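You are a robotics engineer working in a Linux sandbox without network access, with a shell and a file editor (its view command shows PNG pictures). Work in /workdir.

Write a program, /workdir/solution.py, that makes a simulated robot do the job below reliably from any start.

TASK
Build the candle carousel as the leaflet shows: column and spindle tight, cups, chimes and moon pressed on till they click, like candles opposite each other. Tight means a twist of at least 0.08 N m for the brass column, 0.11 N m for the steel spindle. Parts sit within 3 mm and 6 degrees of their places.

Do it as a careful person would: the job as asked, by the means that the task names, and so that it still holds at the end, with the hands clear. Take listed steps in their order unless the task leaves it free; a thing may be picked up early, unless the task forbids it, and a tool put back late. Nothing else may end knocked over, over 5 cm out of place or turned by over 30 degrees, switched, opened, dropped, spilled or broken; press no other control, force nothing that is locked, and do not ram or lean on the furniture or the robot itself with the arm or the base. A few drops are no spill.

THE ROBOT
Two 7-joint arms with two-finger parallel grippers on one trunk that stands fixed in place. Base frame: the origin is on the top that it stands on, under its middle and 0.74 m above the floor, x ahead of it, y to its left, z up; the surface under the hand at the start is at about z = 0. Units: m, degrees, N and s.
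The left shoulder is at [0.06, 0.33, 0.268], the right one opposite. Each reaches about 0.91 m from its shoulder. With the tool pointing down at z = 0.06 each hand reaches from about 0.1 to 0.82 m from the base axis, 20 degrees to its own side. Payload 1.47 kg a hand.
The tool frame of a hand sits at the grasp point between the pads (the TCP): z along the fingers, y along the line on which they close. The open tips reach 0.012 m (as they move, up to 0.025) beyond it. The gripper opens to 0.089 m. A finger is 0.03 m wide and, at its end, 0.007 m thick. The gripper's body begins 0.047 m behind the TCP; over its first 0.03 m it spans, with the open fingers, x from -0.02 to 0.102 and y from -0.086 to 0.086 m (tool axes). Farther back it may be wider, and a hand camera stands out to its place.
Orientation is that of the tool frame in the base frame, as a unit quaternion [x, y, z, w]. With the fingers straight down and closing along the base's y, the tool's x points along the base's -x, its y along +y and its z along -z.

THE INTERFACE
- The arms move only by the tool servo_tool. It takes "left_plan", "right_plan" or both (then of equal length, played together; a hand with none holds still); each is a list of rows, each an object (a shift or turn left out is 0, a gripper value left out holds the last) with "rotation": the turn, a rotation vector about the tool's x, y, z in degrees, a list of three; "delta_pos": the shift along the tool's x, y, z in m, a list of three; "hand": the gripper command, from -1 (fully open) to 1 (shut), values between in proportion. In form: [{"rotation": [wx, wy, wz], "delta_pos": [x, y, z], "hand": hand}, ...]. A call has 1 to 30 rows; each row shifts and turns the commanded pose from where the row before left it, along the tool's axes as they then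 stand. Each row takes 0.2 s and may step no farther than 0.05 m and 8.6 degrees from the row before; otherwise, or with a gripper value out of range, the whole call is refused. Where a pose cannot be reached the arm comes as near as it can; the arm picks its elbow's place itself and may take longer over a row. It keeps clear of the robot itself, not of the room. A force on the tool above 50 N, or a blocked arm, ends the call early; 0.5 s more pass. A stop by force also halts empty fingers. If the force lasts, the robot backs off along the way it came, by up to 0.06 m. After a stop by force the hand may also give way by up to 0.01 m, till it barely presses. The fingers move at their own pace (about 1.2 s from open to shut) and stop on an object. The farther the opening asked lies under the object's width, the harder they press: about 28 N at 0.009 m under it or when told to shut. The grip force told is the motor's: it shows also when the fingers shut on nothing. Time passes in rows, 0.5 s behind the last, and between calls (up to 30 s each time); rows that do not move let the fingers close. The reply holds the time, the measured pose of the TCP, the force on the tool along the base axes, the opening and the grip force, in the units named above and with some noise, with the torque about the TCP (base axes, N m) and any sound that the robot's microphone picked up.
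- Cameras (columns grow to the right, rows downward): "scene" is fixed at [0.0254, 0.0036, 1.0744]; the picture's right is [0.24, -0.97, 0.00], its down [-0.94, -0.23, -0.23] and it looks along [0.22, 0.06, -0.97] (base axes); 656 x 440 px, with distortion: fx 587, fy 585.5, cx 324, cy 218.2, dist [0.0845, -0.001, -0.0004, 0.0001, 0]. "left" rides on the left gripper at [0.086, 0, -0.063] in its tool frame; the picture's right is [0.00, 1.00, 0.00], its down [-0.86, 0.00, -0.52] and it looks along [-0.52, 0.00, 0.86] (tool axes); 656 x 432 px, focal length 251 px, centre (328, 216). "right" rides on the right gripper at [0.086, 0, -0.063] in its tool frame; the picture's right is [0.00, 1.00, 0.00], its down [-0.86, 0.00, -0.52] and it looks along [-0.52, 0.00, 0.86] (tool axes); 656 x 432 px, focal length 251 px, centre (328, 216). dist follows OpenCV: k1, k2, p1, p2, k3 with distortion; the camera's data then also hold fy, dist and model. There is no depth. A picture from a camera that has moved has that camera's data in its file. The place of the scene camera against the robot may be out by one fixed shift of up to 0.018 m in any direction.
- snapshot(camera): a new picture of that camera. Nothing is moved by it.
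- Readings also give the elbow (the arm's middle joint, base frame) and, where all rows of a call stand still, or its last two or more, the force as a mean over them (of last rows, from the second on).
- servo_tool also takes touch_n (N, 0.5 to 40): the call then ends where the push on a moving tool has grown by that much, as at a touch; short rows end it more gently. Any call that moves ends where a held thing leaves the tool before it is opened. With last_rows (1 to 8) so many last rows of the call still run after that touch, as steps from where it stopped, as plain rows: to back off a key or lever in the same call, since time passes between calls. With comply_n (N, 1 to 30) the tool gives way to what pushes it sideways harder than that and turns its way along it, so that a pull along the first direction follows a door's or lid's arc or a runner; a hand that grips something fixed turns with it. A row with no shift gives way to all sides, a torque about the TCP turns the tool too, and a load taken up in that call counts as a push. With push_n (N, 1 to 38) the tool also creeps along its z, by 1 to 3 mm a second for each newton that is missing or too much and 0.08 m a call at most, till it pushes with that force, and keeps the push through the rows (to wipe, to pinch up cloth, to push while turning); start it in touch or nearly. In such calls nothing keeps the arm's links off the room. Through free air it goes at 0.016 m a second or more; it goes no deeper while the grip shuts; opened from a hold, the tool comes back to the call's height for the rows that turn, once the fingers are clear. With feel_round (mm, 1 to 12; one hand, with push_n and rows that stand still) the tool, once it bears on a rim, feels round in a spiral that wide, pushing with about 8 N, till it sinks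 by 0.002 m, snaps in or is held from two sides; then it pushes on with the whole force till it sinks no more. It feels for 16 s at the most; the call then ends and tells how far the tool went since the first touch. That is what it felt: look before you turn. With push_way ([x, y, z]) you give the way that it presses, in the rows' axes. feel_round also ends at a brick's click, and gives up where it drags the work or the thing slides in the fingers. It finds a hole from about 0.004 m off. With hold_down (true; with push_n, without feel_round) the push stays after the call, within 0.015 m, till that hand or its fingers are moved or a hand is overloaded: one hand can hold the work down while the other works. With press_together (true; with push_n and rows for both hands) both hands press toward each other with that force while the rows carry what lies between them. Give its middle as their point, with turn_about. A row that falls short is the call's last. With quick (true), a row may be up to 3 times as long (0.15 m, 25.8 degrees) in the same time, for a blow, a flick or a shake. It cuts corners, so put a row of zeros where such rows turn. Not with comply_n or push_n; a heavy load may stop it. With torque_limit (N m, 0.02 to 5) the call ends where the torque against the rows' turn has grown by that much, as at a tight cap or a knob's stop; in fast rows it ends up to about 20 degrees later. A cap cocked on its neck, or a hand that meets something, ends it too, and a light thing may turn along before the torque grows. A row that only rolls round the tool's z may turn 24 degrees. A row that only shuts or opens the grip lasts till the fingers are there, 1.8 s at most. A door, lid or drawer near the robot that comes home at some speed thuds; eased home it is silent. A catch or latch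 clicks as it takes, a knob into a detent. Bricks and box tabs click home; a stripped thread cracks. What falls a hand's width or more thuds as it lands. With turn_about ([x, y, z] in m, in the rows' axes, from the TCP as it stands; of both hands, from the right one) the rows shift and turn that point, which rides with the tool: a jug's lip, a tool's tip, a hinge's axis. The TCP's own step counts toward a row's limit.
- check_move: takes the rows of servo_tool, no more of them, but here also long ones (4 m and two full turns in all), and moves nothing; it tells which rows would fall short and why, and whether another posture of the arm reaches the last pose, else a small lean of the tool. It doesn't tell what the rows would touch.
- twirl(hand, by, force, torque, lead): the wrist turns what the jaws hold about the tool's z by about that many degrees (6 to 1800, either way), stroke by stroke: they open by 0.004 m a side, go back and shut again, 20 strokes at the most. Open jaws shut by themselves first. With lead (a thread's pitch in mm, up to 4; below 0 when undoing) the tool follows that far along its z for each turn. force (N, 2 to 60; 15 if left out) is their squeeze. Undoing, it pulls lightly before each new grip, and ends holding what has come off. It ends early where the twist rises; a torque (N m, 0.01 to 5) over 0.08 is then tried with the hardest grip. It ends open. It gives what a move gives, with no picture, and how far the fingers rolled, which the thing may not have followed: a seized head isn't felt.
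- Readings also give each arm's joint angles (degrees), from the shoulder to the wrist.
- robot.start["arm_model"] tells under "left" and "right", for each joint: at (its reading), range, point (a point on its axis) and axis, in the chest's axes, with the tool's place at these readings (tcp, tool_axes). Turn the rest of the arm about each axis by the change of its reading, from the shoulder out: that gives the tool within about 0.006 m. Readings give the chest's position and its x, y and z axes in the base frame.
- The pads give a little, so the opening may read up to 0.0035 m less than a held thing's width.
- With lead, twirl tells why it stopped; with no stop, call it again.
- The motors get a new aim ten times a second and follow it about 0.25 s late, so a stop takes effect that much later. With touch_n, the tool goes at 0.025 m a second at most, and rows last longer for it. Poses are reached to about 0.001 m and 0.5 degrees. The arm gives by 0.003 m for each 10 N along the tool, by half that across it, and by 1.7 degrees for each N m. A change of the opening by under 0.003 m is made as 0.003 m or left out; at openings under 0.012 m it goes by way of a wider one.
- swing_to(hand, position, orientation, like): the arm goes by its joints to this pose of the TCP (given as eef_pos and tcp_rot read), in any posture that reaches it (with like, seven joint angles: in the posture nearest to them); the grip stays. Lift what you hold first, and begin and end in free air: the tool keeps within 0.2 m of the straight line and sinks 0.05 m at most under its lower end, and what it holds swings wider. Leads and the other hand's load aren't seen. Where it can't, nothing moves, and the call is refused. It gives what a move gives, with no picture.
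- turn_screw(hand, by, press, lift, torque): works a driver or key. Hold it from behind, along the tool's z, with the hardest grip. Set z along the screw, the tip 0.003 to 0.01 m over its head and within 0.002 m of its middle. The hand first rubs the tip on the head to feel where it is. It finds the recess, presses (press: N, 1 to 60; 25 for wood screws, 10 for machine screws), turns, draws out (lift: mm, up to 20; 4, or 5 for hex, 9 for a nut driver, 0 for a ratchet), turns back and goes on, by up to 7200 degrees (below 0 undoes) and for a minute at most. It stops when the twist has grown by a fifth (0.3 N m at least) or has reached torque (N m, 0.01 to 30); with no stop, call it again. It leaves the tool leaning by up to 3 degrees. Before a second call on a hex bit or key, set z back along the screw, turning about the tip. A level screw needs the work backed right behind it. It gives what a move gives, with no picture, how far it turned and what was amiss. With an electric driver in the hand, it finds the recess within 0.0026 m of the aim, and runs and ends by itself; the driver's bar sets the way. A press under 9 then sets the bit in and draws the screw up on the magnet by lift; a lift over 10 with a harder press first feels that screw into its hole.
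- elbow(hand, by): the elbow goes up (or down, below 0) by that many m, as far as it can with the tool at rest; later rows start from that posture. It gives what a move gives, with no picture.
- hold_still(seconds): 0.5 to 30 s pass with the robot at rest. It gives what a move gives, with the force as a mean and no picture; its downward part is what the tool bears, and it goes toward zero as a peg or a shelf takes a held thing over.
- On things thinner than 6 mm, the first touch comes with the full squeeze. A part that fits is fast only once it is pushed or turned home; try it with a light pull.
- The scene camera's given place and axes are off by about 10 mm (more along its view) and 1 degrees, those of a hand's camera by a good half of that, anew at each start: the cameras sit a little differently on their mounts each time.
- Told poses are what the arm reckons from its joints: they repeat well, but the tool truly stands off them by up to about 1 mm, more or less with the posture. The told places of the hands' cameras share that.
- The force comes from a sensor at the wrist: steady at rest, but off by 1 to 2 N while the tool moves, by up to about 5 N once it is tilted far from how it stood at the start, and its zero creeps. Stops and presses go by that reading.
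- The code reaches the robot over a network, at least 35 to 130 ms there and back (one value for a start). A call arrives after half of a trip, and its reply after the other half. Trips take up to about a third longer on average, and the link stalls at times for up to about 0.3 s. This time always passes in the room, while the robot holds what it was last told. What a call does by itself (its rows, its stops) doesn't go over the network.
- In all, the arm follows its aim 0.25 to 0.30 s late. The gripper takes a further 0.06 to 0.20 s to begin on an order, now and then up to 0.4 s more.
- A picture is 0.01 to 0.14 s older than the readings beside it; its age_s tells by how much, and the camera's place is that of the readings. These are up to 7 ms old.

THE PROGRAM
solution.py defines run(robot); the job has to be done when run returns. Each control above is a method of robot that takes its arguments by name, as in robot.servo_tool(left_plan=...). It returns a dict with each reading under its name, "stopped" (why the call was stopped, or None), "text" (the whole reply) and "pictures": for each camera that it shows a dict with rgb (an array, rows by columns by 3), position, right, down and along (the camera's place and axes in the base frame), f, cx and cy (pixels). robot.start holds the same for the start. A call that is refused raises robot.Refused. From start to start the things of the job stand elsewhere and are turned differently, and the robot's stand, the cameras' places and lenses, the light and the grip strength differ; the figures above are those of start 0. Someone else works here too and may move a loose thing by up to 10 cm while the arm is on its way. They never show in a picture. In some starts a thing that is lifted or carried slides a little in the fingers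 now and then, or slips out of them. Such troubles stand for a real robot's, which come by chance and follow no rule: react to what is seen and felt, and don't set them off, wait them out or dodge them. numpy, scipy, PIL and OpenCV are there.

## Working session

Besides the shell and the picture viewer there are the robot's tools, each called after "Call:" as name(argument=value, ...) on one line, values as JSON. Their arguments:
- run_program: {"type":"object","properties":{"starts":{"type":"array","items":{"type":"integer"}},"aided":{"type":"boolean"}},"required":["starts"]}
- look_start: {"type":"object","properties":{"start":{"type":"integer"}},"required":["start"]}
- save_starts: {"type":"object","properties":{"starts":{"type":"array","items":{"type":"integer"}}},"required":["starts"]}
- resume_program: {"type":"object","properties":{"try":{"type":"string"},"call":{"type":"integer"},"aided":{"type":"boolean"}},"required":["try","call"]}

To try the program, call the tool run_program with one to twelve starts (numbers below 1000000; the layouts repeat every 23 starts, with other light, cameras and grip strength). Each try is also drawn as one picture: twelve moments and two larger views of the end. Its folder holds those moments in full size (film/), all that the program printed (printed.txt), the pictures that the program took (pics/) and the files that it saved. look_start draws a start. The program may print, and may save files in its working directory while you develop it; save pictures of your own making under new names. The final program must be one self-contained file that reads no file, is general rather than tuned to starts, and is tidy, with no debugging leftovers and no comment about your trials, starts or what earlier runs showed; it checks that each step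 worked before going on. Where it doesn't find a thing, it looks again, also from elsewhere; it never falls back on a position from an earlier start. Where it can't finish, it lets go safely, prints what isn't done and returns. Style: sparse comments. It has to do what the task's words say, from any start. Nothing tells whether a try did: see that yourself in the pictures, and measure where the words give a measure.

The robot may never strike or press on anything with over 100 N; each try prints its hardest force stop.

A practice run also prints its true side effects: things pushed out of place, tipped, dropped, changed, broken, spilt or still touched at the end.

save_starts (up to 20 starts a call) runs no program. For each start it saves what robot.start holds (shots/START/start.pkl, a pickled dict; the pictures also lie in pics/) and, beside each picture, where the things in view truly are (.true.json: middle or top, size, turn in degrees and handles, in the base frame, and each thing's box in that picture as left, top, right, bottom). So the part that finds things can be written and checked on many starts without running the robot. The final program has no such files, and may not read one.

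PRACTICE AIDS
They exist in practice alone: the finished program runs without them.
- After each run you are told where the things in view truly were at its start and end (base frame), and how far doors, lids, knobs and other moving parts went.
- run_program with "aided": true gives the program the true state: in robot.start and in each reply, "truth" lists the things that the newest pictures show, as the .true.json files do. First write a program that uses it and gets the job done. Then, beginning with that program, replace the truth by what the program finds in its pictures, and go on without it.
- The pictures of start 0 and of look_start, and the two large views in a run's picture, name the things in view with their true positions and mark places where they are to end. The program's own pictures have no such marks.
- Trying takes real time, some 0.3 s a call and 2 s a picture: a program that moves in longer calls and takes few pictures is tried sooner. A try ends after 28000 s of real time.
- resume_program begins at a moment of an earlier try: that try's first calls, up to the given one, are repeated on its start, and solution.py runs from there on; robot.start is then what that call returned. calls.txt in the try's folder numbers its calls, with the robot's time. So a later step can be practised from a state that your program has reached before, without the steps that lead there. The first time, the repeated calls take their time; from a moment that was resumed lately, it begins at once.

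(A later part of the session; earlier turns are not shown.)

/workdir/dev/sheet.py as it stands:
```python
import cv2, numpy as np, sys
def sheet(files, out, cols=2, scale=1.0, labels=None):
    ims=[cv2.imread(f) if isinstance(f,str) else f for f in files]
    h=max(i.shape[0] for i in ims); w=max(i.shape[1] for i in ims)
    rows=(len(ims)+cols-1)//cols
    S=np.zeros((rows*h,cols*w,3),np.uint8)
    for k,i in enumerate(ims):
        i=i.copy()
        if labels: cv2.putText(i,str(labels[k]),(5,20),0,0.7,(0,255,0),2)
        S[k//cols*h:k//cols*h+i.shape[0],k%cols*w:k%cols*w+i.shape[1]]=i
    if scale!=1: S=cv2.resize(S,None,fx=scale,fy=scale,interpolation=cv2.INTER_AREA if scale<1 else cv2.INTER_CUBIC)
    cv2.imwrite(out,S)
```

View /workdir/dev/v/sc0.png

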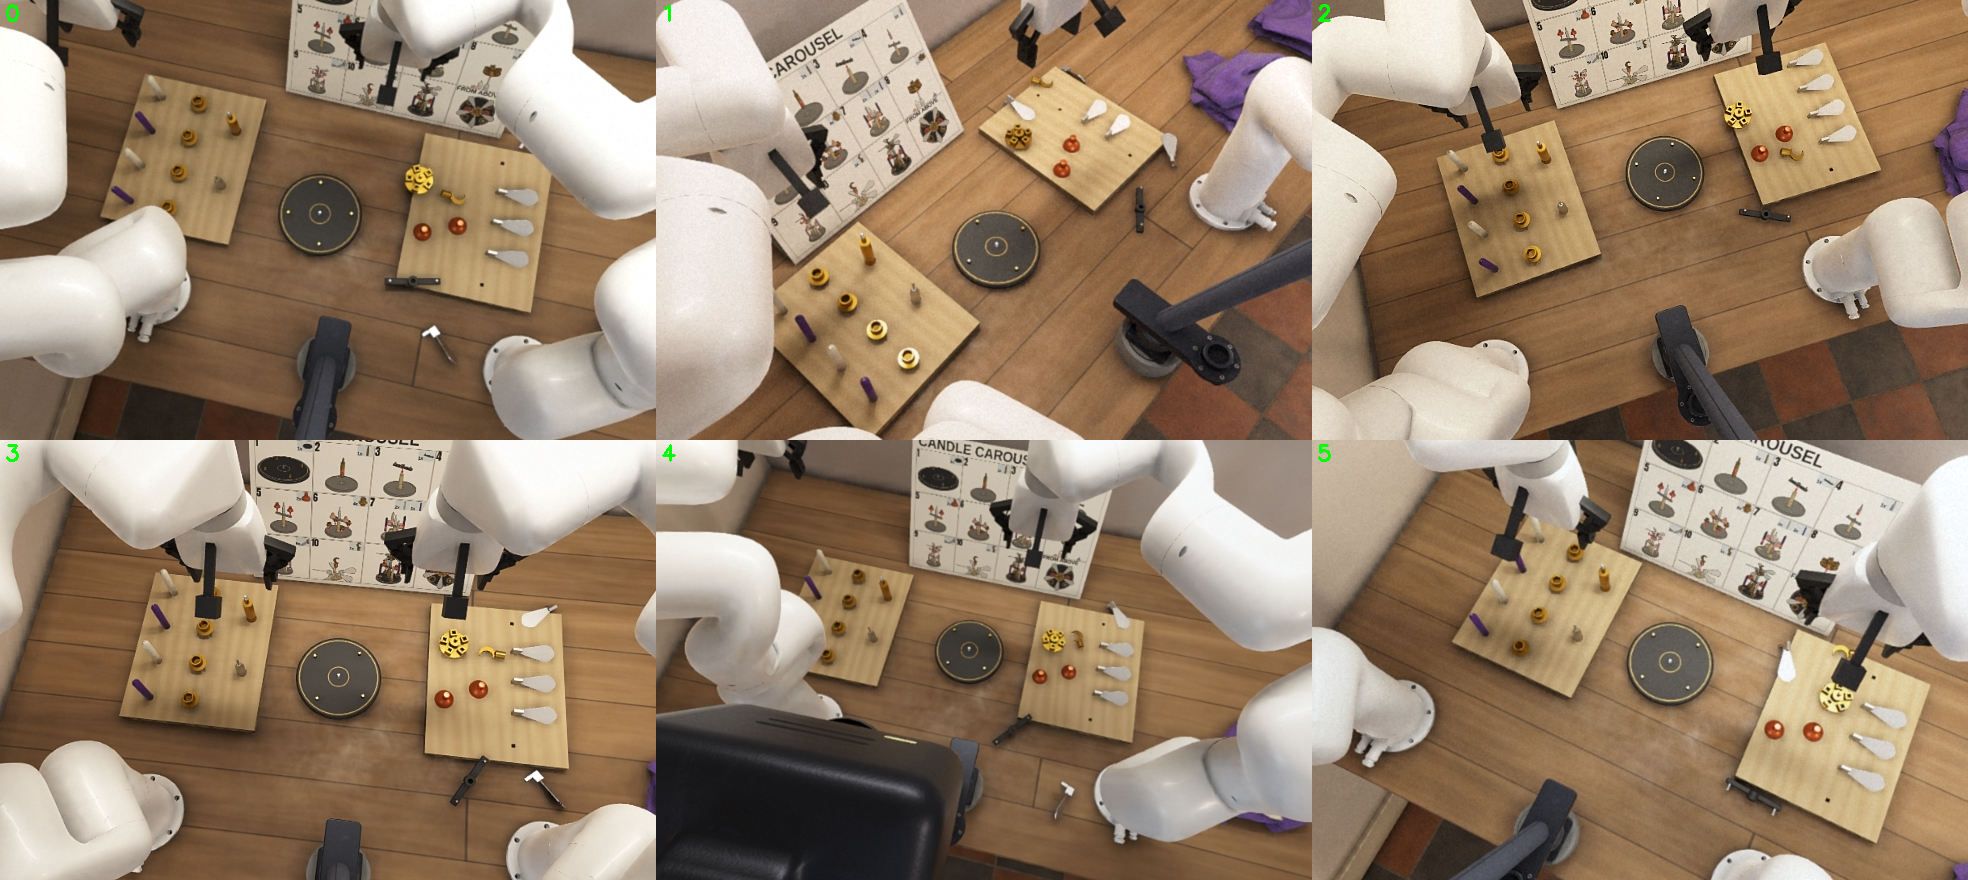

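View /workdir/dev/v/sc6.png

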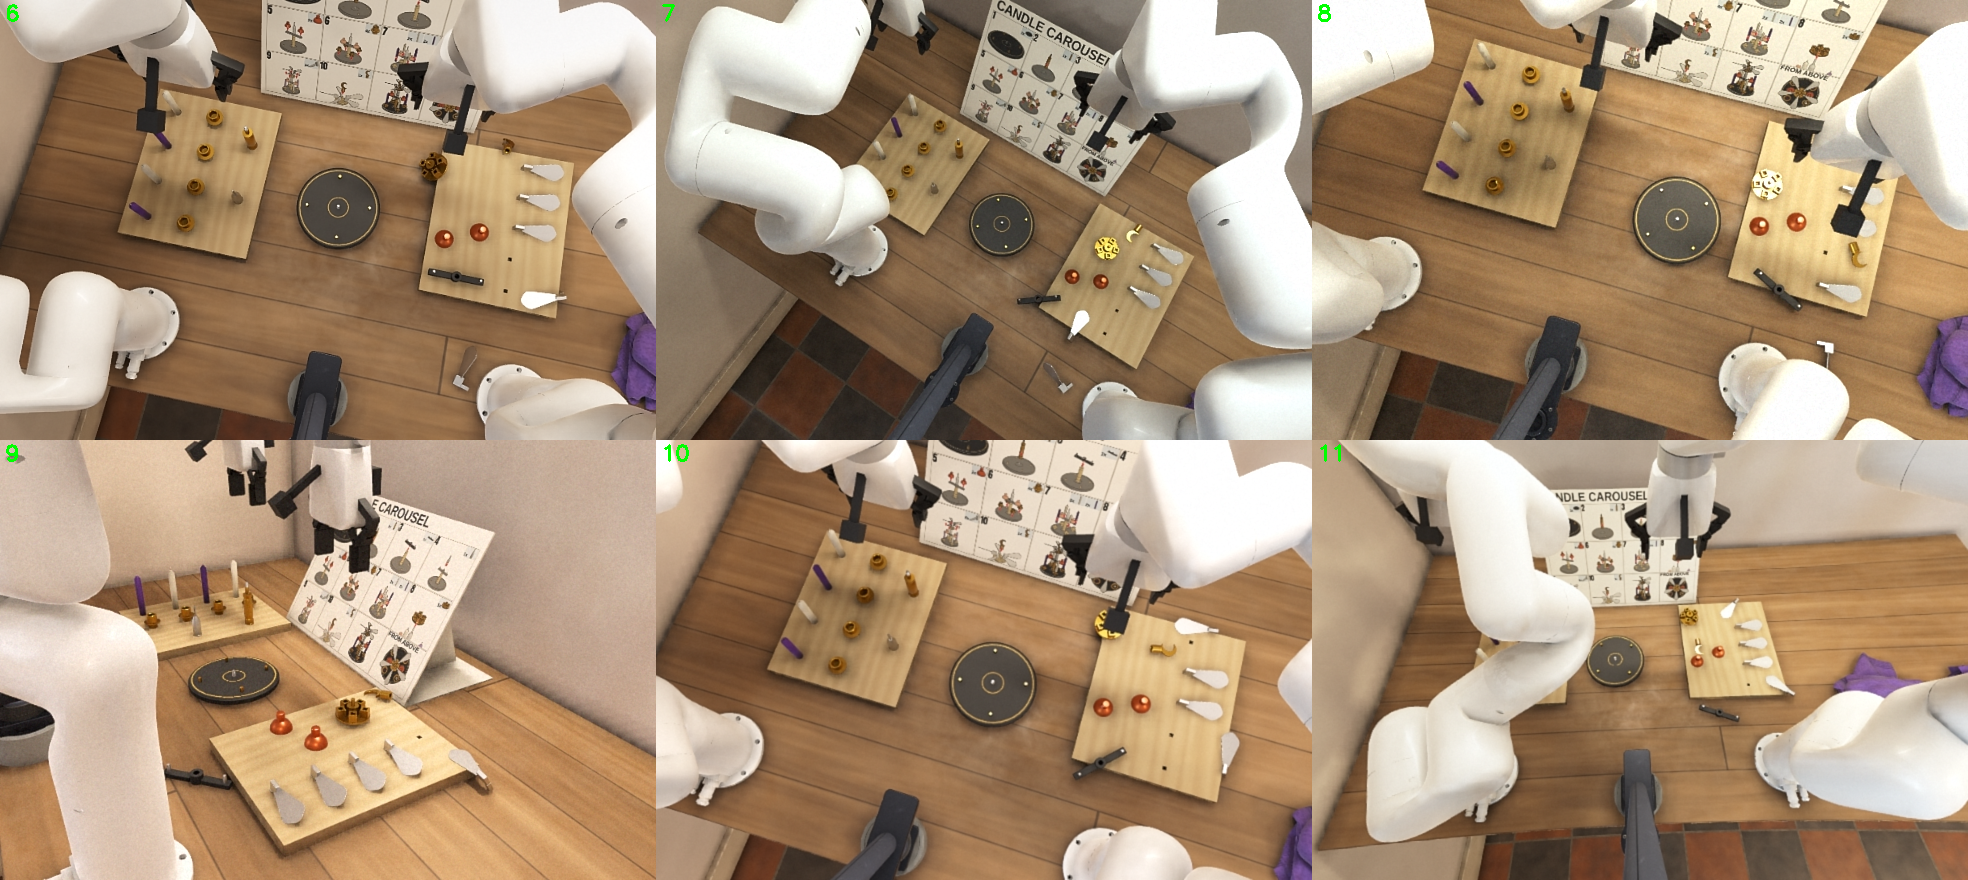

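View /workdir/dev/v/sc12.png

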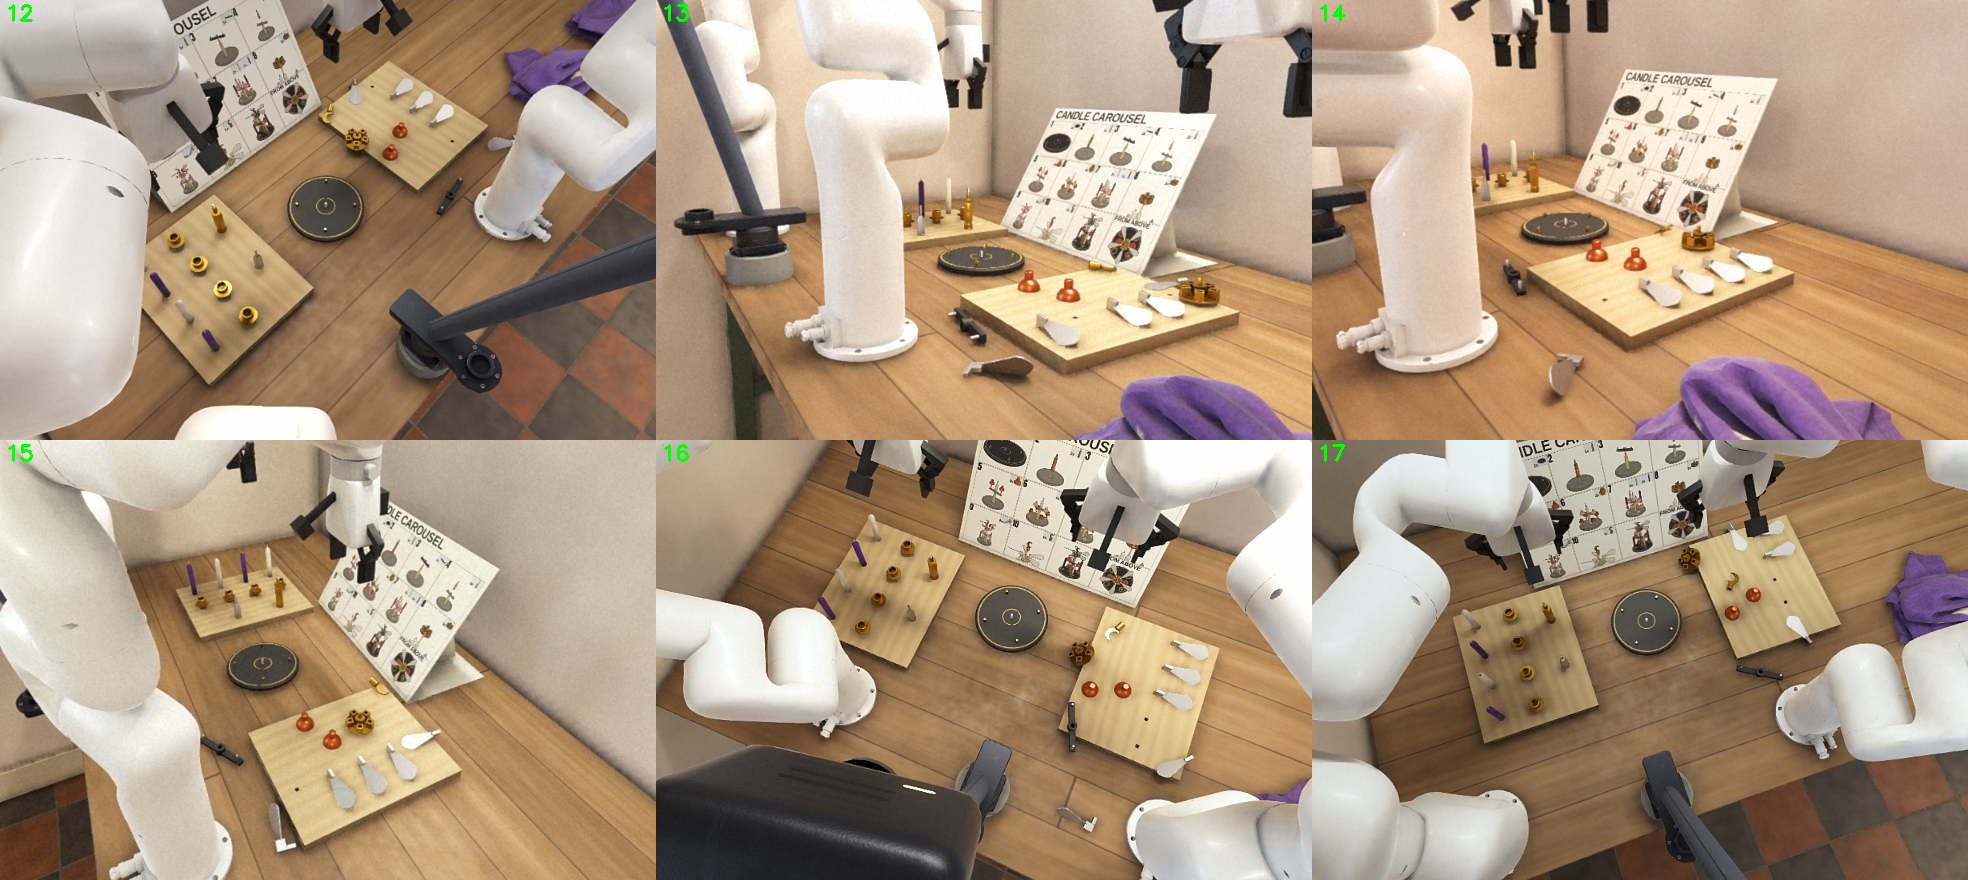

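View /workdir/dev/v/sc18.png

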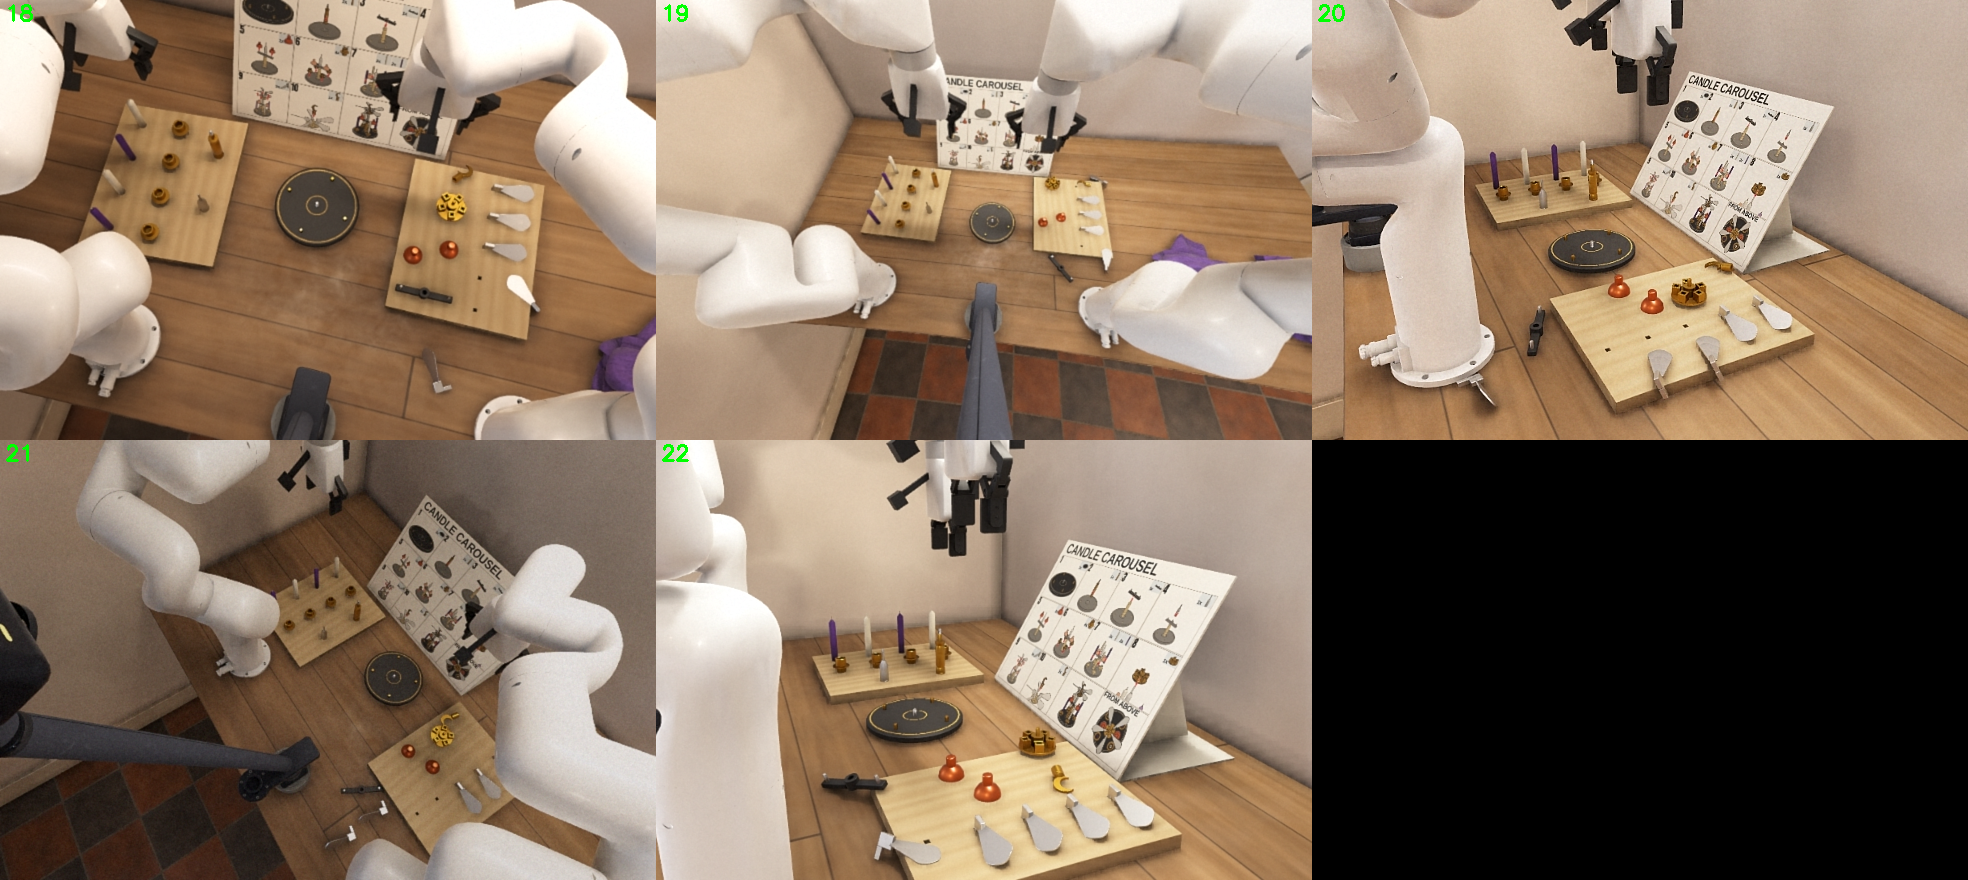

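```bash
cd /workdir; python3 -c "
import json
for i in range(23):
    t={}
    for c in ('scene','left','right'):
        for x in json.load(open(f'shots/{i}/pics/000_{c}.true.json'))['things']:
            t[(x['name'],tuple(x['centre']))]=x
    t=list(t.values())
    f=lambda x:'%s(%d,%d,%d y%d t%d)'%(x['name'].split()[-1],*[round(1000*c) for c in x['centre']],x['yaw'],x['tilt'])
    print(i,' '.join(f(x) for x in t if x['name'] not in ('candle cup','purple spell candle','white spell candle') and not (x['name']=='rotor vane' and x['tilt']==3)), sum(x['name']=='rotor vane' and x['tilt']==3 for x in t))
    for x in t:
        if x['name'] in ('brass column','steel spindle') and i==4: print(x)
"
```

```text
0 base(259,71,13 y-34 t0) bar(172,-118,28 y103 t0) hub(359,-94,35 y-27 t0) vane(71,-189,10 y-135 t90) vane(468,-306,10 y-113 t90) 3
1 base(294,37,13 y124 t0) bar(160,-207,10 y-54 t0) hub(425,-169,35 y-96 t0) vane(196,-358,14 y-48 t29) vane(465,-387,10 y167 t90) vane(477,-229,18 y180 t27) 2
2 base(335,-80,13 y13 t0) bar(197,-240,10 y64 t0) hub(402,-253,35 y66 t0) column(427,136,58 y-87 t0) 4
3 base(333,35,13 y100 t0) bar(172,-204,19 y149 t12) hub(416,-167,35 y170 t0) vane(171,-332,10 y-139 t90) vane(498,-320,14 y127 t29) 3
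4 base(295,47,13 y4 t0) bar(135,-83,20 y-42 t15) hub(355,-134,35 y-90 t0) vane(18,-204,10 y161 t90) vane(455,-267,14 y-144 t29) column(380,261,58 y-90 t0) spindle(270,261,44 y-90 t0) 3
{'name': 'brass column', 'centre': [0.38, 0.261, 0.058], 'size': [0.018, 0.018, 0.099], 'yaw': -90.0, 'tilt': 0, 'foot_top_z': [0.008, 0.107], 'box': [548, 121, 622, 148]}
{'name': 'steel spindle', 'centre': [0.27, 0.261, 0.044], 'size': [0.016, 0.016, 0.072], 'yaw': -90.0, 'tilt': 0, 'foot_top_z': [0.008, 0.08], 'box': [590, 16, 656, 38]}
5 base(351,-58,13 y-169 t0) bar(196,-278,9 y86 t90) hub(411,-341,35 y169 t0) vane(437,-241,14 y-159 t28) column(430,111,58 y-90 t0) 3
6 base(336,32,13 y53 t0) bar(250,-199,28 y-90 t0) hub(447,-123,27 y-130 t39) vane(101,-246,10 y-15 t90) vane(246,-352,18 y108 t27) 3
7 base(287,82,13 y-94 t0) bar(179,-79,24 y-54 t21) hub(363,-153,35 y157 t0) vane(64,-195,10 y70 t90) vane(176,-184,14 y-2 t29) column(380,261,58 y-90 t0) 3
8 base(288,-128,13 y89 t0) bar(217,-325,28 y-115 t0) hub(389,-263,35 y54 t0) vane(119,-431,10 y-173 t90) 4
9 base(319,23,13 y-144 t0) bar(175,-200,10 y133 t0) hub(421,-198,35 y-104 t0) vane(495,-374,14 y84 t29) 4
10 base(303,-74,13 y148 t0) bar(219,-285,28 y135 t0) hub(465,-244,35 y-72 t0) vane(299,-484,13 y-2 t19) vane(508,-391,14 y98 t29) column(426,116,58 y-90 t0) 2
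11 base(334,47,13 y-5 t0) bar(176,-206,10 y-111 t0) hub(455,-164,35 y-38 t0) vane(238,-365,18 y43 t27) vane(483,-283,18 y140 t27) column(430,211,58 y-90 t0) 3
12 base(322,-81,13 y179 t0) bar(162,-281,10 y-78 t0) hub(389,-243,35 y-140 t0) vane(170,-470,10 y56 t90) vane(494,-344,14 y139 t28) 3
13 base(351,-123,13 y6 t0) bar(178,-370,9 y81 t90) hub(493,-474,35 y93 t0) vane(148,-496,10 y-49 t90) vane(503,-405,14 y173 t29) column(430,61,58 y-90 t0) spindle(320,61,44 y-90 t0) 3
14 base(368,-93,13 y-36 t0) bar(197,-236,10 y76 t0) hub(471,-323,35 y71 t0) vane(128,-477,10 y-141 t90) 4
15 base(310,22,13 y-155 t0) bar(159,-161,10 y-61 t0) hub(401,-233,35 y-103 t0) vane(197,-347,10 y80 t90) vane(481,-309,18 y172 t29) 3
16 base(353,87,13 y-102 t0) bar(178,-112,28 y-159 t0) hub(333,-73,24 y-71 t30) vane(28,-177,10 y86 t90) vane(186,-311,19 y139 t1) 3
17 base(362,-86,13 y-86 t0) bar(173,-276,10 y58 t0) hub(470,-222,27 y14 t39) vane(233,-393,14 y16 t29) vane(487,-345,14 y-174 t29) column(430,111,58 y-90 t0) 2
18 base(370,69,13 y29 t0) bar(250,-149,28 y-90 t0) hub(419,-169,35 y60 t0) vane(295,-318,14 y49 t28) vane(134,-192,10 y30 t90) 3
19 base(303,-1,13 y117 t0) bar(168,-223,10 y41 t0) hub(474,-203,35 y7 t0) vane(208,-362,14 y-10 t29) vane(520,-374,6 y43 t16) 3
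20 base(339,-151,13 y79 t0) bar(179,-341,10 y-114 t0) hub(400,-382,35 y86 t0) vane(83,-432,10 y-83 t90) vane(287,-504,18 y59 t27) vane(358,-507,18 y64 t27) 2
21 base(357,57,13 y175 t0) bar(119,-129,10 y-29 t0) hub(355,-134,35 y-90 t0) vane(17,-185,10 y168 t90) vane(110,-181,10 y167 t90) 3
22 base(329,44,13 y178 t0) bar(194,-137,21 y132 t18) hub(452,-146,35 y123 t0) vane(221,-297,14 y-50 t29) 4
```

```bash
cd /workdir; cat > dev/exlib.py <<'E'
import numpy as np, cv2, pickle
from scipy.spatial.transform import Rotation as Rot
def nrm(v): v=np.array(v,float); return v/np.linalg.norm(v)
DOWN=np.diag([-1.,1,-1])
def Rz(a): return Rot.from_euler('z',a,degrees=True).as_matrix()
def Ry(a): return Rot.from_euler('y',a,degrees=True).as_matrix()
def Rx(a): return Rot.from_euler('x',a,degrees=True).as_matrix()
class Ex:
    def __init__(s,robot): s.r=robot; s.last=robot.start; s.n=0; s.pics=[]
    def pose(s,h): return np.array(s.last[h+'_eef_pos']),Rot.from_quat(s.last[h+'_tcp_rot']).as_matrix()
    def rows(s,h,p,R,step=0.045,ang=8,hand=None):
        p0,R0=s.pose(h); p=np.array(p,float)
        rv=Rot.from_matrix(R0.T@R).as_rotvec(degrees=True)
        n=int(max(1,np.ceil(np.linalg.norm(p-p0)/step),np.ceil(np.linalg.norm(rv)/ang)))
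        out=[]; Rc=R0
        for i in range(n):
            r={'rotation':(rv/n).tolist(),'delta_pos':(Rc.T@(p-p0)/n).tolist()}
            if hand is not None: r['hand']=hand
            out.append(r); Rc=Rc@Rot.from_rotvec(rv/n,degrees=True).as_matrix()
        return out
    def move(s,h,p,R,step=0.045,hand=None,**k):
        rows=s.rows(h,p,R,step,hand=hand)
        for i in range(0,len(rows),30):
            s.last=s.r.servo_tool(**{h+'_plan':rows[i:i+30]},**k)
        q,Q=s.pose(h)
        print('move',h,np.round(p,4),'err',np.round((q-p)*1000,1),round(np.degrees(Rot.from_matrix(Q.T@R).magnitude()),2),s.last['stopped'],s.last[h+'_joint angles'],list(s.last.get('pictures',{})))
        return s.last
    def snap(s,c,name=None):
        r=s.r.snapshot(camera=c); p=r['pictures'][c]; s.pics.append((name,p))
        return p
    def look(s,h,target,dist,R,name=None):
        along=R@np.array([-0.5184,0,0.8551]); c=np.array(target)-dist*along
        s.move(h,c-R@np.array([0.086,0,-0.063]),R)
        return s.snap(h,name)
    def save(s): pickle.dump(s.pics,open('pics.pkl','wb'))
E
cat dev/exlib.py > solution.py; cat >> solution.py <<'E'
def run(robot):
    e=Ex(robot)
    print(robot.start.get('truth'))
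    R=Ry(-20)@DOWN
    e.move('right',[0.45,0.0,0.25],R)
    print(e.last['text'])
    p=e.snap('right'); 
    for y in (0.08,-0.0,-0.08):
      for x,z in ((0.56,0.27),(0.51,0.2),(0.47,0.12)):
        e.move('right',[x,y,z],R)
        e.snap('right')
      e.move('right',[0.47,y,0.27],R)
    print(robot.snapshot(camera='scene')['text'])
    e.save()
E
python3 - <<'E'
import pickle,numpy as np
d=pickle.load(open('/workdir/shots/0/start.pkl','rb'))
import cv2
def ray(p,u,v):
    if 'dist' in p:
        K=np.array([[p['f'],0,p['cx']],[0,p['fy'],p['cy']],[0,0,1]])
        x,y=cv2.undistortPoints(np.array([[[u,v]]],float),K,p['dist'])[0,0]
    else: x,y=(u-p['cx'])/p['f'],(v-p['cy'])/p['f']
    return p['position'],p['along']+x*p['right']+y*p['down']
for c,u,v in (('right',145,168),('right',480,170),('scene',287,90),('scene',500,135),('left',173,197)):
    o,r=ray(d['pictures'][c],u,v); print(o-r*o[2]/r[2])
E
```

```text
[ 0.48965542 -0.23416779  0.        ]
[0.4920152 0.1904576 0.       ]
[0.50982256 0.19732499 0.        ]
[ 0.51489378 -0.22614273  0.        ]
[0.49200589 0.17800044 0.        ]
```

Call:
run_program(starts=[0], aided=true)

```text
start 0: the program ran to its end; ended at 20 s after 24 calls; force stops 0; side effects: none; picture: runs/004_start0/film.png
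truly, at the start (base frame, m): carousel base middle [0.259, 0.071, 0.013], turned -34.0 degrees; purple spell candle middle [0.205, 0.416, 0.054], turned -90.0 degrees; white spell candle middle [0.275, 0.416, 0.054], turned -90.0 degrees; purple spell candle middle [0.345, 0.416, 0.054], turned -90.0 degrees; white spell candle middle [0.415, 0.416, 0.054], turned -90.0 degrees; bell bar middle [0.172, -0.118, 0.028], turned 103.0 degrees; rotor hub middle [0.359, -0.094, 0.035], turned -27.0 degrees; rotor vane middle [0.071, -0.189, 0.01], turned -135.0 degrees; rotor vane middle [0.252, -0.273, 0.02], turned -90.0 degrees; rotor vane middle [0.31, -0.273, 0.02], turned -90.0 degrees; rotor vane middle [0.368, -0.273, 0.02], turned -90.0 degrees; rotor vane middle [0.468, -0.306, 0.01], turned -113.0 degrees; candle cup middle [0.205, 0.341, 0.032], turned -90.0 degrees; candle cup middle [0.275, 0.341, 0.032], turned -90.0 degrees; candle cup middle [0.345, 0.341, 0.032], turned -90.0 degrees; candle cup middle [0.415, 0.341, 0.032], turned -90.0 degrees
truly, at the end (base frame, m): carousel base middle [0.259, 0.071, 0.013], turned -34.0 degrees; purple spell candle middle [0.205, 0.416, 0.054], turned -90.0 degrees; white spell candle middle [0.275, 0.416, 0.054], turned -90.0 degrees; purple spell candle middle [0.345, 0.416, 0.054], turned -90.0 degrees; white spell candle middle [0.415, 0.416, 0.054], turned -90.0 degrees; bell bar middle [0.172, -0.118, 0.028], turned 103.0 degrees; rotor hub middle [0.359, -0.094, 0.035], turned -27.0 degrees; rotor vane middle [0.071, -0.189, 0.01], turned -135.0 degrees; rotor vane middle [0.252, -0.273, 0.02], turned -90.0 degrees; rotor vane middle [0.31, -0.273, 0.02], turned -90.0 degrees; rotor vane middle [0.368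, -0.273, 0.02], turned -90.0 degrees; rotor vane middle [0.468, -0.306, 0.01], turned -113.0 degrees; candle cup middle [0.205, 0.341, 0.032], turned -90.0 degrees; candle cup middle [0.275, 0.341, 0.032], turned -90.0 degrees; candle cup middle [0.345, 0.341, 0.032], turned -90.0 degrees; candle cup middle [0.415, 0.341, 0.032], turned -90.0 degrees
]}, {'name': 'candle cup', 'centre': [0.345, 0.341, 0.032], 'size': [0.032, 0.032, 0.028], 'yaw': -90.0, 'tilt': 0, 'foot_top_z': [0.018, 0.046]}, {'name': 'candle cup', 'centre': [0.415, 0.341, 0.032], 'size': [0.032, 0.032, 0.028], 'yaw': -90.0, 'tilt': 0, 'foot_top_z': [0.018, 0.046]}]
move right [0.45 0.   0.25] err [-0.1  0.3  0.1] 0.26 None [32.6, -2.8, 12.4, 121.3, -18.1, 48.4, -124.2] []
time: 1.2
left_eef_pos: [0.3975, 0.4234, 0.2914]
left_tcp_rot: [0.0, 1.0, 0.0, 0.0]
left_contact_force: [0.0, -0.1, 0.1]
left_moment: [0.02, 0.0, 0.0]
left_opening: 0.0887
left_gripper_force: 0.0
left_joint angles: [-41.7, -27.2, 21.5, 130.4, 10.0, 75.4, 155.0]
left_elbow: [0.0049, 0.2552, 0.5511]
right_eef_pos: [0.4499, 0.0003, 0.2501]
right_tcp_rot: [0.002, 0.985, 0.001, 0.174]
right_contact_force: [0.2, 0.2, -0.1]
right_moment: [-0.03, 0.02, 0.0]
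right_opening: 0.0887
right_gripper_force: 0.0
right_joint angles: [32.6, -2.8, 12.4, 121.3, -18.1, 48.4, -124.2]
right_elbow: [0.0848, -0.301, 0.563]
right joints allow a turn about the tool's z of: [300.0, -50.0]
chest position: [-0.0001, -0.0002, 0.2679]
chest axes: [[1.0, 0.0, 0.0], [0.0, 1.0, 0.0], [0.0, 0.0, 1.0]]
move right [0.56 0.08 0.27] err [ 0.  -0.6  0.3] 0.24 None [33.7, 23.0, 12.3, 85.2, -21.7, 59.5, -126.7] []
move right [0.51 0.08 0.2 ] err [ 0.   0.6 -0.9] 0.3 None [35.2, 19.3, 12.7, 102.0, -25.3, 48.0, -118.2] []
move right [0.47 0.08 0.12] err [0.2 0.4 0.8] 0.54 None [38.3, 21.0, 11.2, 112.8, -32.8, 37.3, -106.5] []
move right [0.47 0.08 0.27] err [ 0.6 -0.2 -1.4] 0.47 None [35.3, 10.7, 15.9, 102.0, -21.6, 56.6, -119.5] []
move right [ 0.56 -0.    0.27] err [ 0.1 -0.6  1.1] 0.3 None [26.5, 12.2, 11.7, 100.2, -18.1, 53.2, -133.1] []
move right [ 0.51 -0.    0.2 ] err [-0.1  0.2 -0.6] 0.55 None [28.3, 8.9, 12.3, 116.3, -23.1, 41.8, -124.0] []
move right [ 0.47 -0.    0.12] err [-0.1  0.3  0.1] 0.38 None [30.3, 11.4, 11.5, 127.1, -31.9, 29.9, -112.7] []
move right [ 0.47 -0.    0.27] err [ 0.3 -0.7 -0.5] 0.38 None [28.5, -1.1, 14.8, 116.4, -16.7, 51.1, -127.9] []
move right [ 0.56 -0.08  0.27] err [-0.3 -0.1  0.9] 0.42 None [21.6, 3.5, 8.3, 111.5, -14.2, 48.6, -142.1] []
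move right [ 0.51 -0.08  0.2 ] err [ 0.6  0.6 -0.7] 0.22 None [22.5, 0.2, 9.4, 127.4, -17.4, 36.5, -135.5] []
move right [ 0.47 -0.08  0.12] err [-0.1 -0.1  0.5] 0.32 None [23.3, 3.0, 9.7, 138.6, -28.9, 23.7, -121.9] []
move right [ 0.47 -0.08  0.27] err [ 0.  -0.4 -0.4] 0.17 None [29.7, -11.0, 5.5, 127.4, -13.9, 47.8, -136.6] []
taken
```

```bash
cd /workdir; ls runs/004_start0 runs/004_start0/*/; cat runs/004_start0/calls.txt | head; python3 -c "
import sys,glob,cv2; sys.path.insert(0,'dev')
from sheet import *
f=sorted(glob.glob('runs/004_start0/pics/*right.png'))
print(f)
ims=[cv2.rotate(cv2.imread(x),cv2.ROTATE_180) for x in f[-9:]]
sheet(ims,'dev/v/a.png',cols=3)
"
```

```text
runs/004_start0:
calls.txt
film
film.png
pics
pics.pkl
printed.txt
solution.py

runs/004_start0/film/:
00_0s.png
01_0s.png
02_5s.png
03_5s.png
04_11s.png
05_11s.png
06_17s.png
07_17s.png
08_20s.png
09_20s.png
10_20s.png
11_20s.png

runs/004_start0/pics/:
000_left.json
000_left.png
000_right.json
000_right.png
000_scene.json
000_scene.png
002_right.json
002_right.png
004_right.json
004_right.png
007_right.json
007_right.png
009_right.json
009_right.png
012_right.json
012_right.png
015_right.json
015_right.png
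017_right.json
017_right.png
020_right.json
020_right.png
023_right.json
023_right.png
025_right.json
025_right.png
027_scene.json
027_scene.png
1 1.2 s servo_tool
2 1.3 s snapshot
3 3.5 s servo_tool
4 3.6 s snapshot
5 5.4 s servo_tool
6 5.5 s snapshot
7 6.6 s servo_tool
8 6.7 s snapshot
9 8.1 s servo_tool
10 9.5 s servo_tool
['runs/004_start0/pics/000_right.png', 'runs/004_start0/pics/002_right.png', 'runs/004_start0/pics/004_right.png', 'runs/004_start0/pics/007_right.png', 'runs/004_start0/pics/009_right.png', 'runs/004_start0/pics/012_right.png', 'runs/004_start0/pics/015_right.png', 'runs/004_start0/pics/017_right.png', 'runs/004_start0/pics/020_right.png', 'runs/004_start0/pics/023_right.png', 'runs/004_start0/pics/025_right.png']
```

View /workdir/dev/v/a.png

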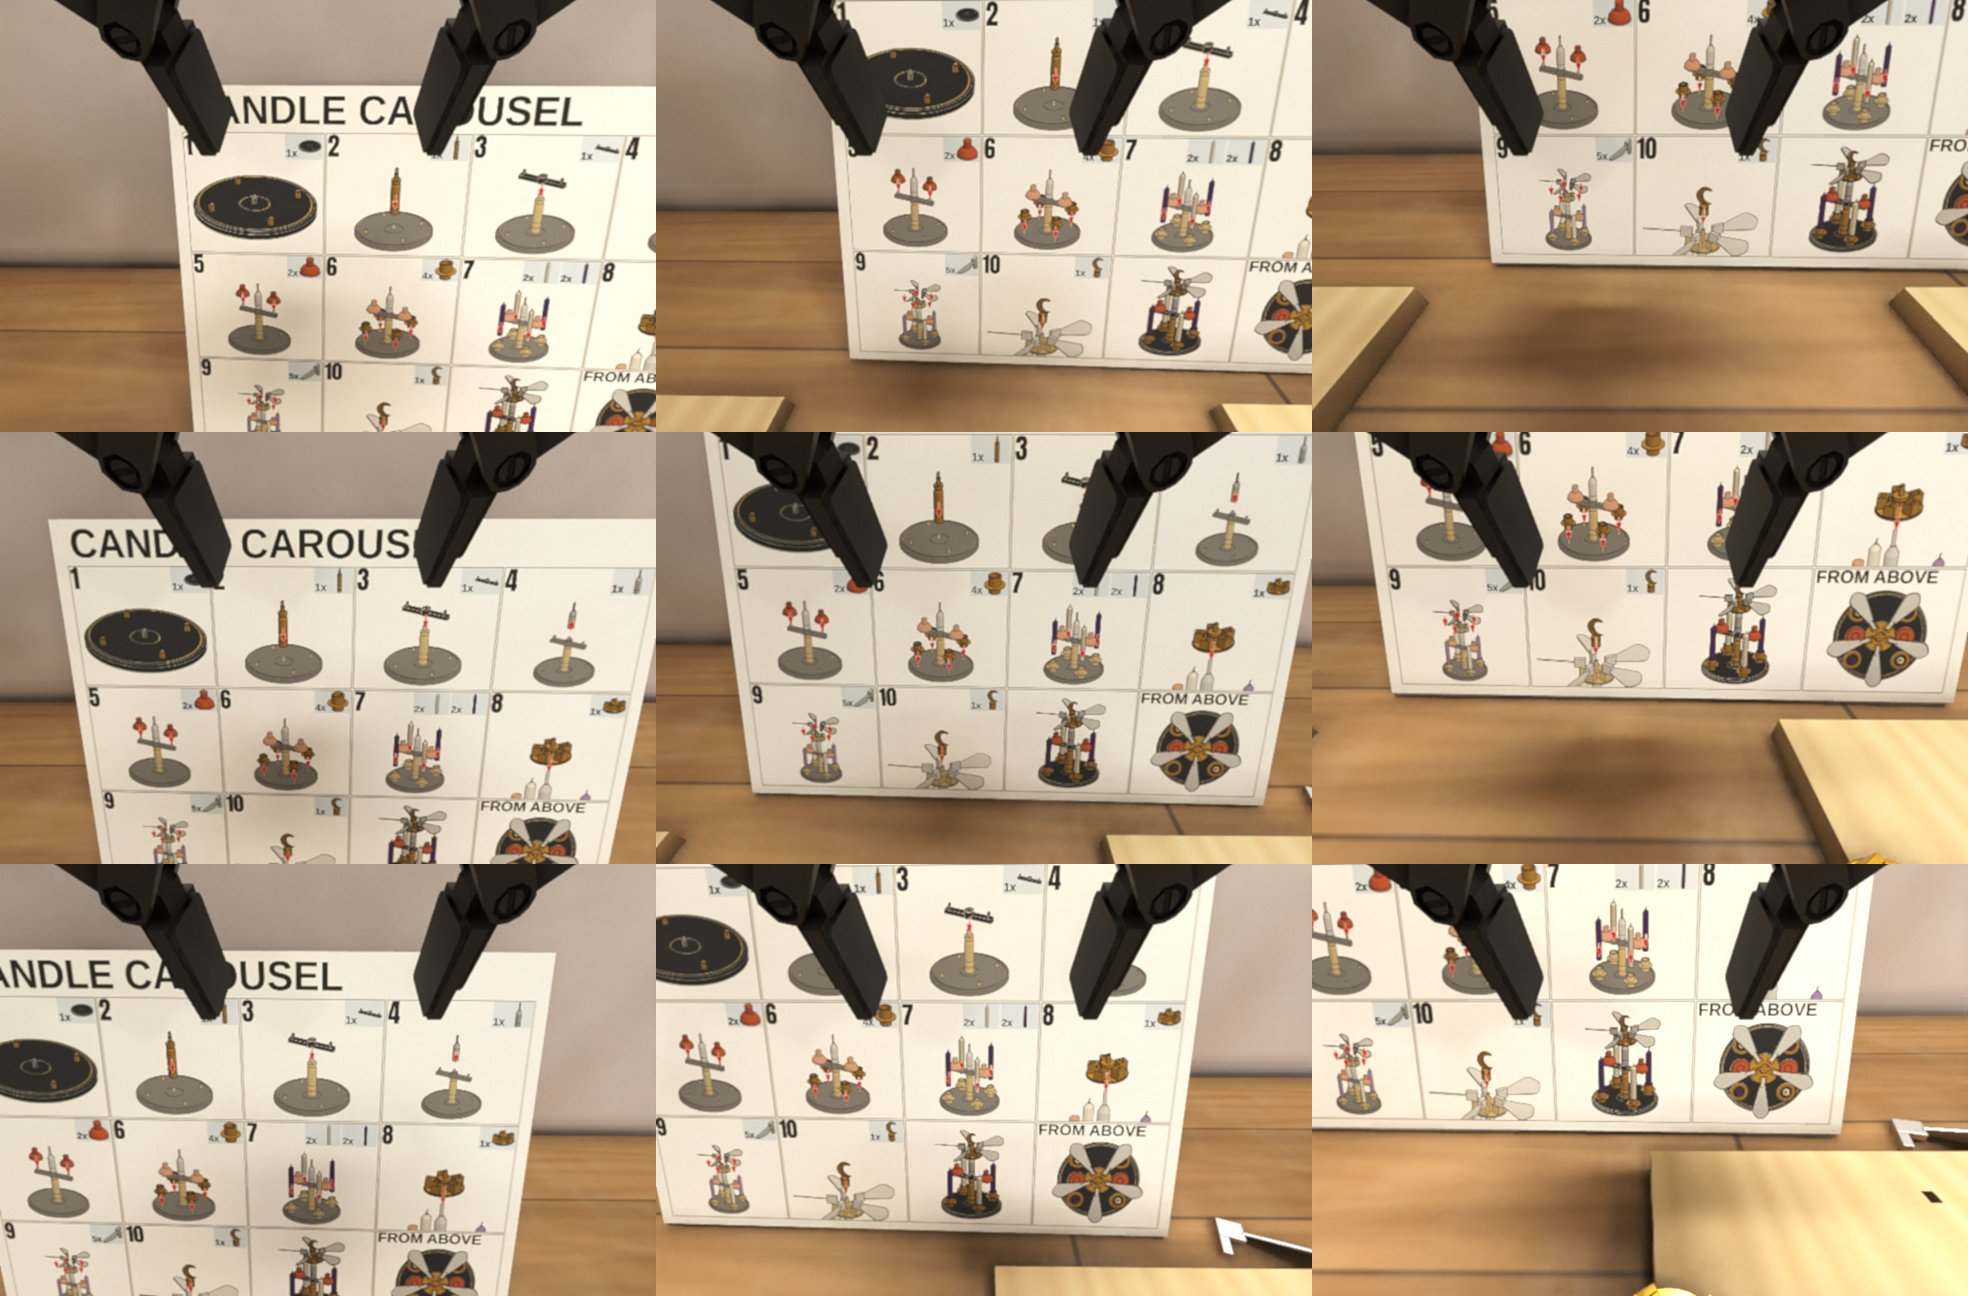

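```bash
cd /workdir; python3 - <<'E'
import pickle,numpy as np
np.set_printoptions(precision=3,suppress=True,linewidth=200)
for i in range(23):
    d=pickle.load(open(f'shots/{i}/start.pkl','rb'))
    P=d['pictures']
    print(i,[(c,round(P[c]['f']),P[c]['rgb'].shape[:2],P[c]['cx'],'dist' in P[c]) for c in ('left','right')],round(P['scene']['f']),P['scene'].get('model'),P['scene']['position'],d['left_eef_pos'],d['right_eef_pos'],d['chest position'])
P=[p for n,p in pickle.load(open('runs/004_start0/pics.pkl','rb'))]
def ray(p,u,v):
    u,v=655-u,431-v
    r=p['along']+(u-p['cx'])/p['f']*p['right']+(v-p['cy'])/p['f']*p['down']; return p['position'],r/np.linalg.norm(r)
def tri(obs):
    A=0;b=0
    for p,u,v in obs:
        o,r=ray(p,u,v); M=np.eye(3)-np.outer(r,r); A=A+M;b=b+M@o
    return np.linalg.solve(A,b)
print(tri([(P[1],167,85),(P[4],49,519-432)]))
print(tri([(P[2],850-656,357),(P[5],752-656,792-432),(P[3],1492-1312,262)]))
print(tri([(P[5],1264-656,803-432),(P[8],1167-656,1235-864),(P[9],1841-1312,1132-864)]))
E
```

```text
0 [('left', 251, (432, 656), 328.0, False), ('right', 251, (432, 656), 328.0, False)] 587 radial [0.025 0.004 1.074] [0.3975, 0.4235, 0.2914] [0.463, -0.0022, 0.2418] [-0.0001, -0.0002, 0.2679]
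1 [('left', 251, (432, 656), 328.0, False), ('right', 251, (432, 656), 328.0, False)] 586 radial [-0.049  0.425  0.907] [0.4482, 0.2902, 0.2699] [0.3656, -0.1407, 0.3151] [-0.0, 0.0, 0.2682]
2 [('left', 251, (432, 656), 328.0, False), ('right', 251, (432, 656), 328.0, False)] 530 radial [0.01  0.077 1.016] [0.4289, 0.1742, 0.2633] [0.417, -0.2019, 0.288] [-0.0002, -0.0001, 0.268]
3 [('left', 251, (432, 656), 328.0, False), ('right', 251, (432, 656), 328.0, False)] 587 radial [-0.026  0.001  1.026] [0.347, 0.1808, 0.3409] [0.3797, -0.0963, 0.3373] [-0.0001, -0.0001, 0.2682]
4 [('left', 251, (432, 656), 328.0, False), ('right', 251, (432, 656), 328.0, False)] 473 radial [-0.122 -0.046  1.013] [0.4624, 0.4579, 0.292] [0.3881, -0.0542, 0.3136] [0.0, 0.0001, 0.268]
5 [('left', 251, (432, 656), 328.0, False), ('right', 251, (432, 656), 328.0, False)] 587 radial [ 0.055 -0.156  1.027] [0.3671, 0.1374, 0.3218] [0.3798, -0.2645, 0.3502] [-0.0, 0.0, 0.2681]
6 [('left', 251, (432, 656), 328.0, False), ('right', 251, (432, 656), 328.0, False)] 562 radial [0.094 0.007 1.031] [0.388, 0.2524, 0.3317] [0.4507, -0.1057, 0.2846] [0.0, -0.0001, 0.268]
7 [('left', 251, (432, 656), 328.0, False), ('right', 251, (432, 656), 328.0, False)] 445 radial [ 0.032 -0.011  1.038] [0.4551, 0.4317, 0.2602] [0.4628, -0.01, 0.3362] [-0.0, 0.0001, 0.268]
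8 [('left', 251, (432, 656), 328.0, False), ('right', 251, (432, 656), 328.0, False)] 587 radial [ 0.111 -0.101  1.042] [0.462, 0.0265, 0.2726] [0.3617, -0.2887, 0.3306] [0.0, 0.0, 0.2679]
9 [('left', 251, (432, 656), 328.0, False), ('right', 251, (432, 656), 328.0, False)] 587 radial [-0.009 -0.821  0.523] [0.459, 0.2476, 0.2689] [0.4474, -0.1171, 0.2475] [-0.0, 0.0002, 0.268]
10 [('left', 251, (432, 656), 328.0, False), ('right', 251, (432, 656), 328.0, False)] 587 radial [ 0.027 -0.134  1.03 ] [0.4449, 0.1294, 0.2726] [0.4102, -0.2137, 0.3005] [-0.0001, -0.0, 0.2681]
11 [('left', 251, (432, 656), 328.0, False), ('right', 251, (432, 656), 328.0, False)] 314 radial [-0.078 -0.003  0.762] [0.5181, 0.3645, 0.259] [0.3834, -0.0798, 0.3394] [-0.0001, -0.0001, 0.2679]
12 [('left', 251, (432, 656), 328.0, False), ('right', 251, (432, 656), 328.0, False)] 502 radial [-0.065  0.29   0.872] [0.363, 0.1469, 0.3446] [0.4041, -0.2249, 0.2916] [0.0001, 0.0001, 0.2681]
13 [('left', 251, (432, 656), 328.0, False), ('right', 251, (432, 656), 328.0, False)] 587 radial [-0.18  -1.008  0.312] [0.4484, 0.1149, 0.2795] [0.2784, -0.6652, 0.2963] [-0.0, 0.0, 0.2679]
14 [('left', 251, (432, 656), 328.0, False), ('right', 251, (432, 656), 328.0, False)] 544 radial [-0.118 -0.898  0.332] [0.3808, 0.0903, 0.2862] [0.3429, -0.1894, 0.3461] [-0.0001, -0.0, 0.2681]
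15 [('left', 251, (432, 656), 328.0, False), ('right', 251, (432, 656), 328.0, False)] 456 radial [ 0.071 -0.709  0.651] [0.3834, 0.2591, 0.3417] [0.4536, -0.0927, 0.2719] [-0.0, -0.0001, 0.268]
16 [('left', 251, (432, 656), 328.0, False), ('right', 251, (432, 656), 328.0, False)] 511 radial [-0.085 -0.054  0.999] [0.3539, 0.2984, 0.3481] [0.3896, -0.038, 0.3234] [0.0001, -0.0003, 0.2681]
17 [('left', 251, (432, 656), 328.0, False), ('right', 251, (432, 656), 328.0, False)] 479 radial [-0.001  0.071  0.991] [0.4523, 0.0996, 0.2643] [0.4013, -0.2293, 0.2991] [0.0, -0.0001, 0.2679]
18 [('left', 251, (432, 656), 328.0, False), ('right', 251, (432, 656), 328.0, False)] 587 radial [-0.025 -0.033  1.013] [0.4263, 0.3956, 0.2605] [0.4557, -0.0811, 0.249] [0.0001, 0.0001, 0.2679]
19 [('left', 251, (432, 656), 328.0, False), ('right', 251, (432, 656), 328.0, False)] 245 radial [-0.081  0.008  0.76 ] [0.3553, 0.1652, 0.3439] [0.3809, -0.0912, 0.3043] [-0.0001, 0.0001, 0.2681]
20 [('left', 251, (432, 656), 328.0, False), ('right', 251, (432, 656), 328.0, False)] 540 radial [ 0.023 -0.951  0.451] [0.4622, 0.0317, 0.3337] [0.3839, -0.2585, 0.3056] [-0.0, -0.0, 0.2681]
21 [('left', 251, (432, 656), 328.0, False), ('right', 251, (432, 656), 328.0, False)] 394 radial [-0.017 -0.199  0.995] [0.3865, 0.4396, 0.311] [0.459, -0.0573, 0.2536] [-0.0, 0.0, 0.2682]
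22 [('left', 251, (432, 656), 328.0, False), ('right', 251, (432, 656), 328.0, False)] 583 radial [ 0.073 -0.817  0.408] [0.4557, 0.2267, 0.2595] [0.376, -0.1074, 0.336] [0.0001, 0.0002, 0.268]
[0.647 0.19  0.26 ]
[ 0.497  0.193 -0.   ]
[ 0.486 -0.227  0.004]
```

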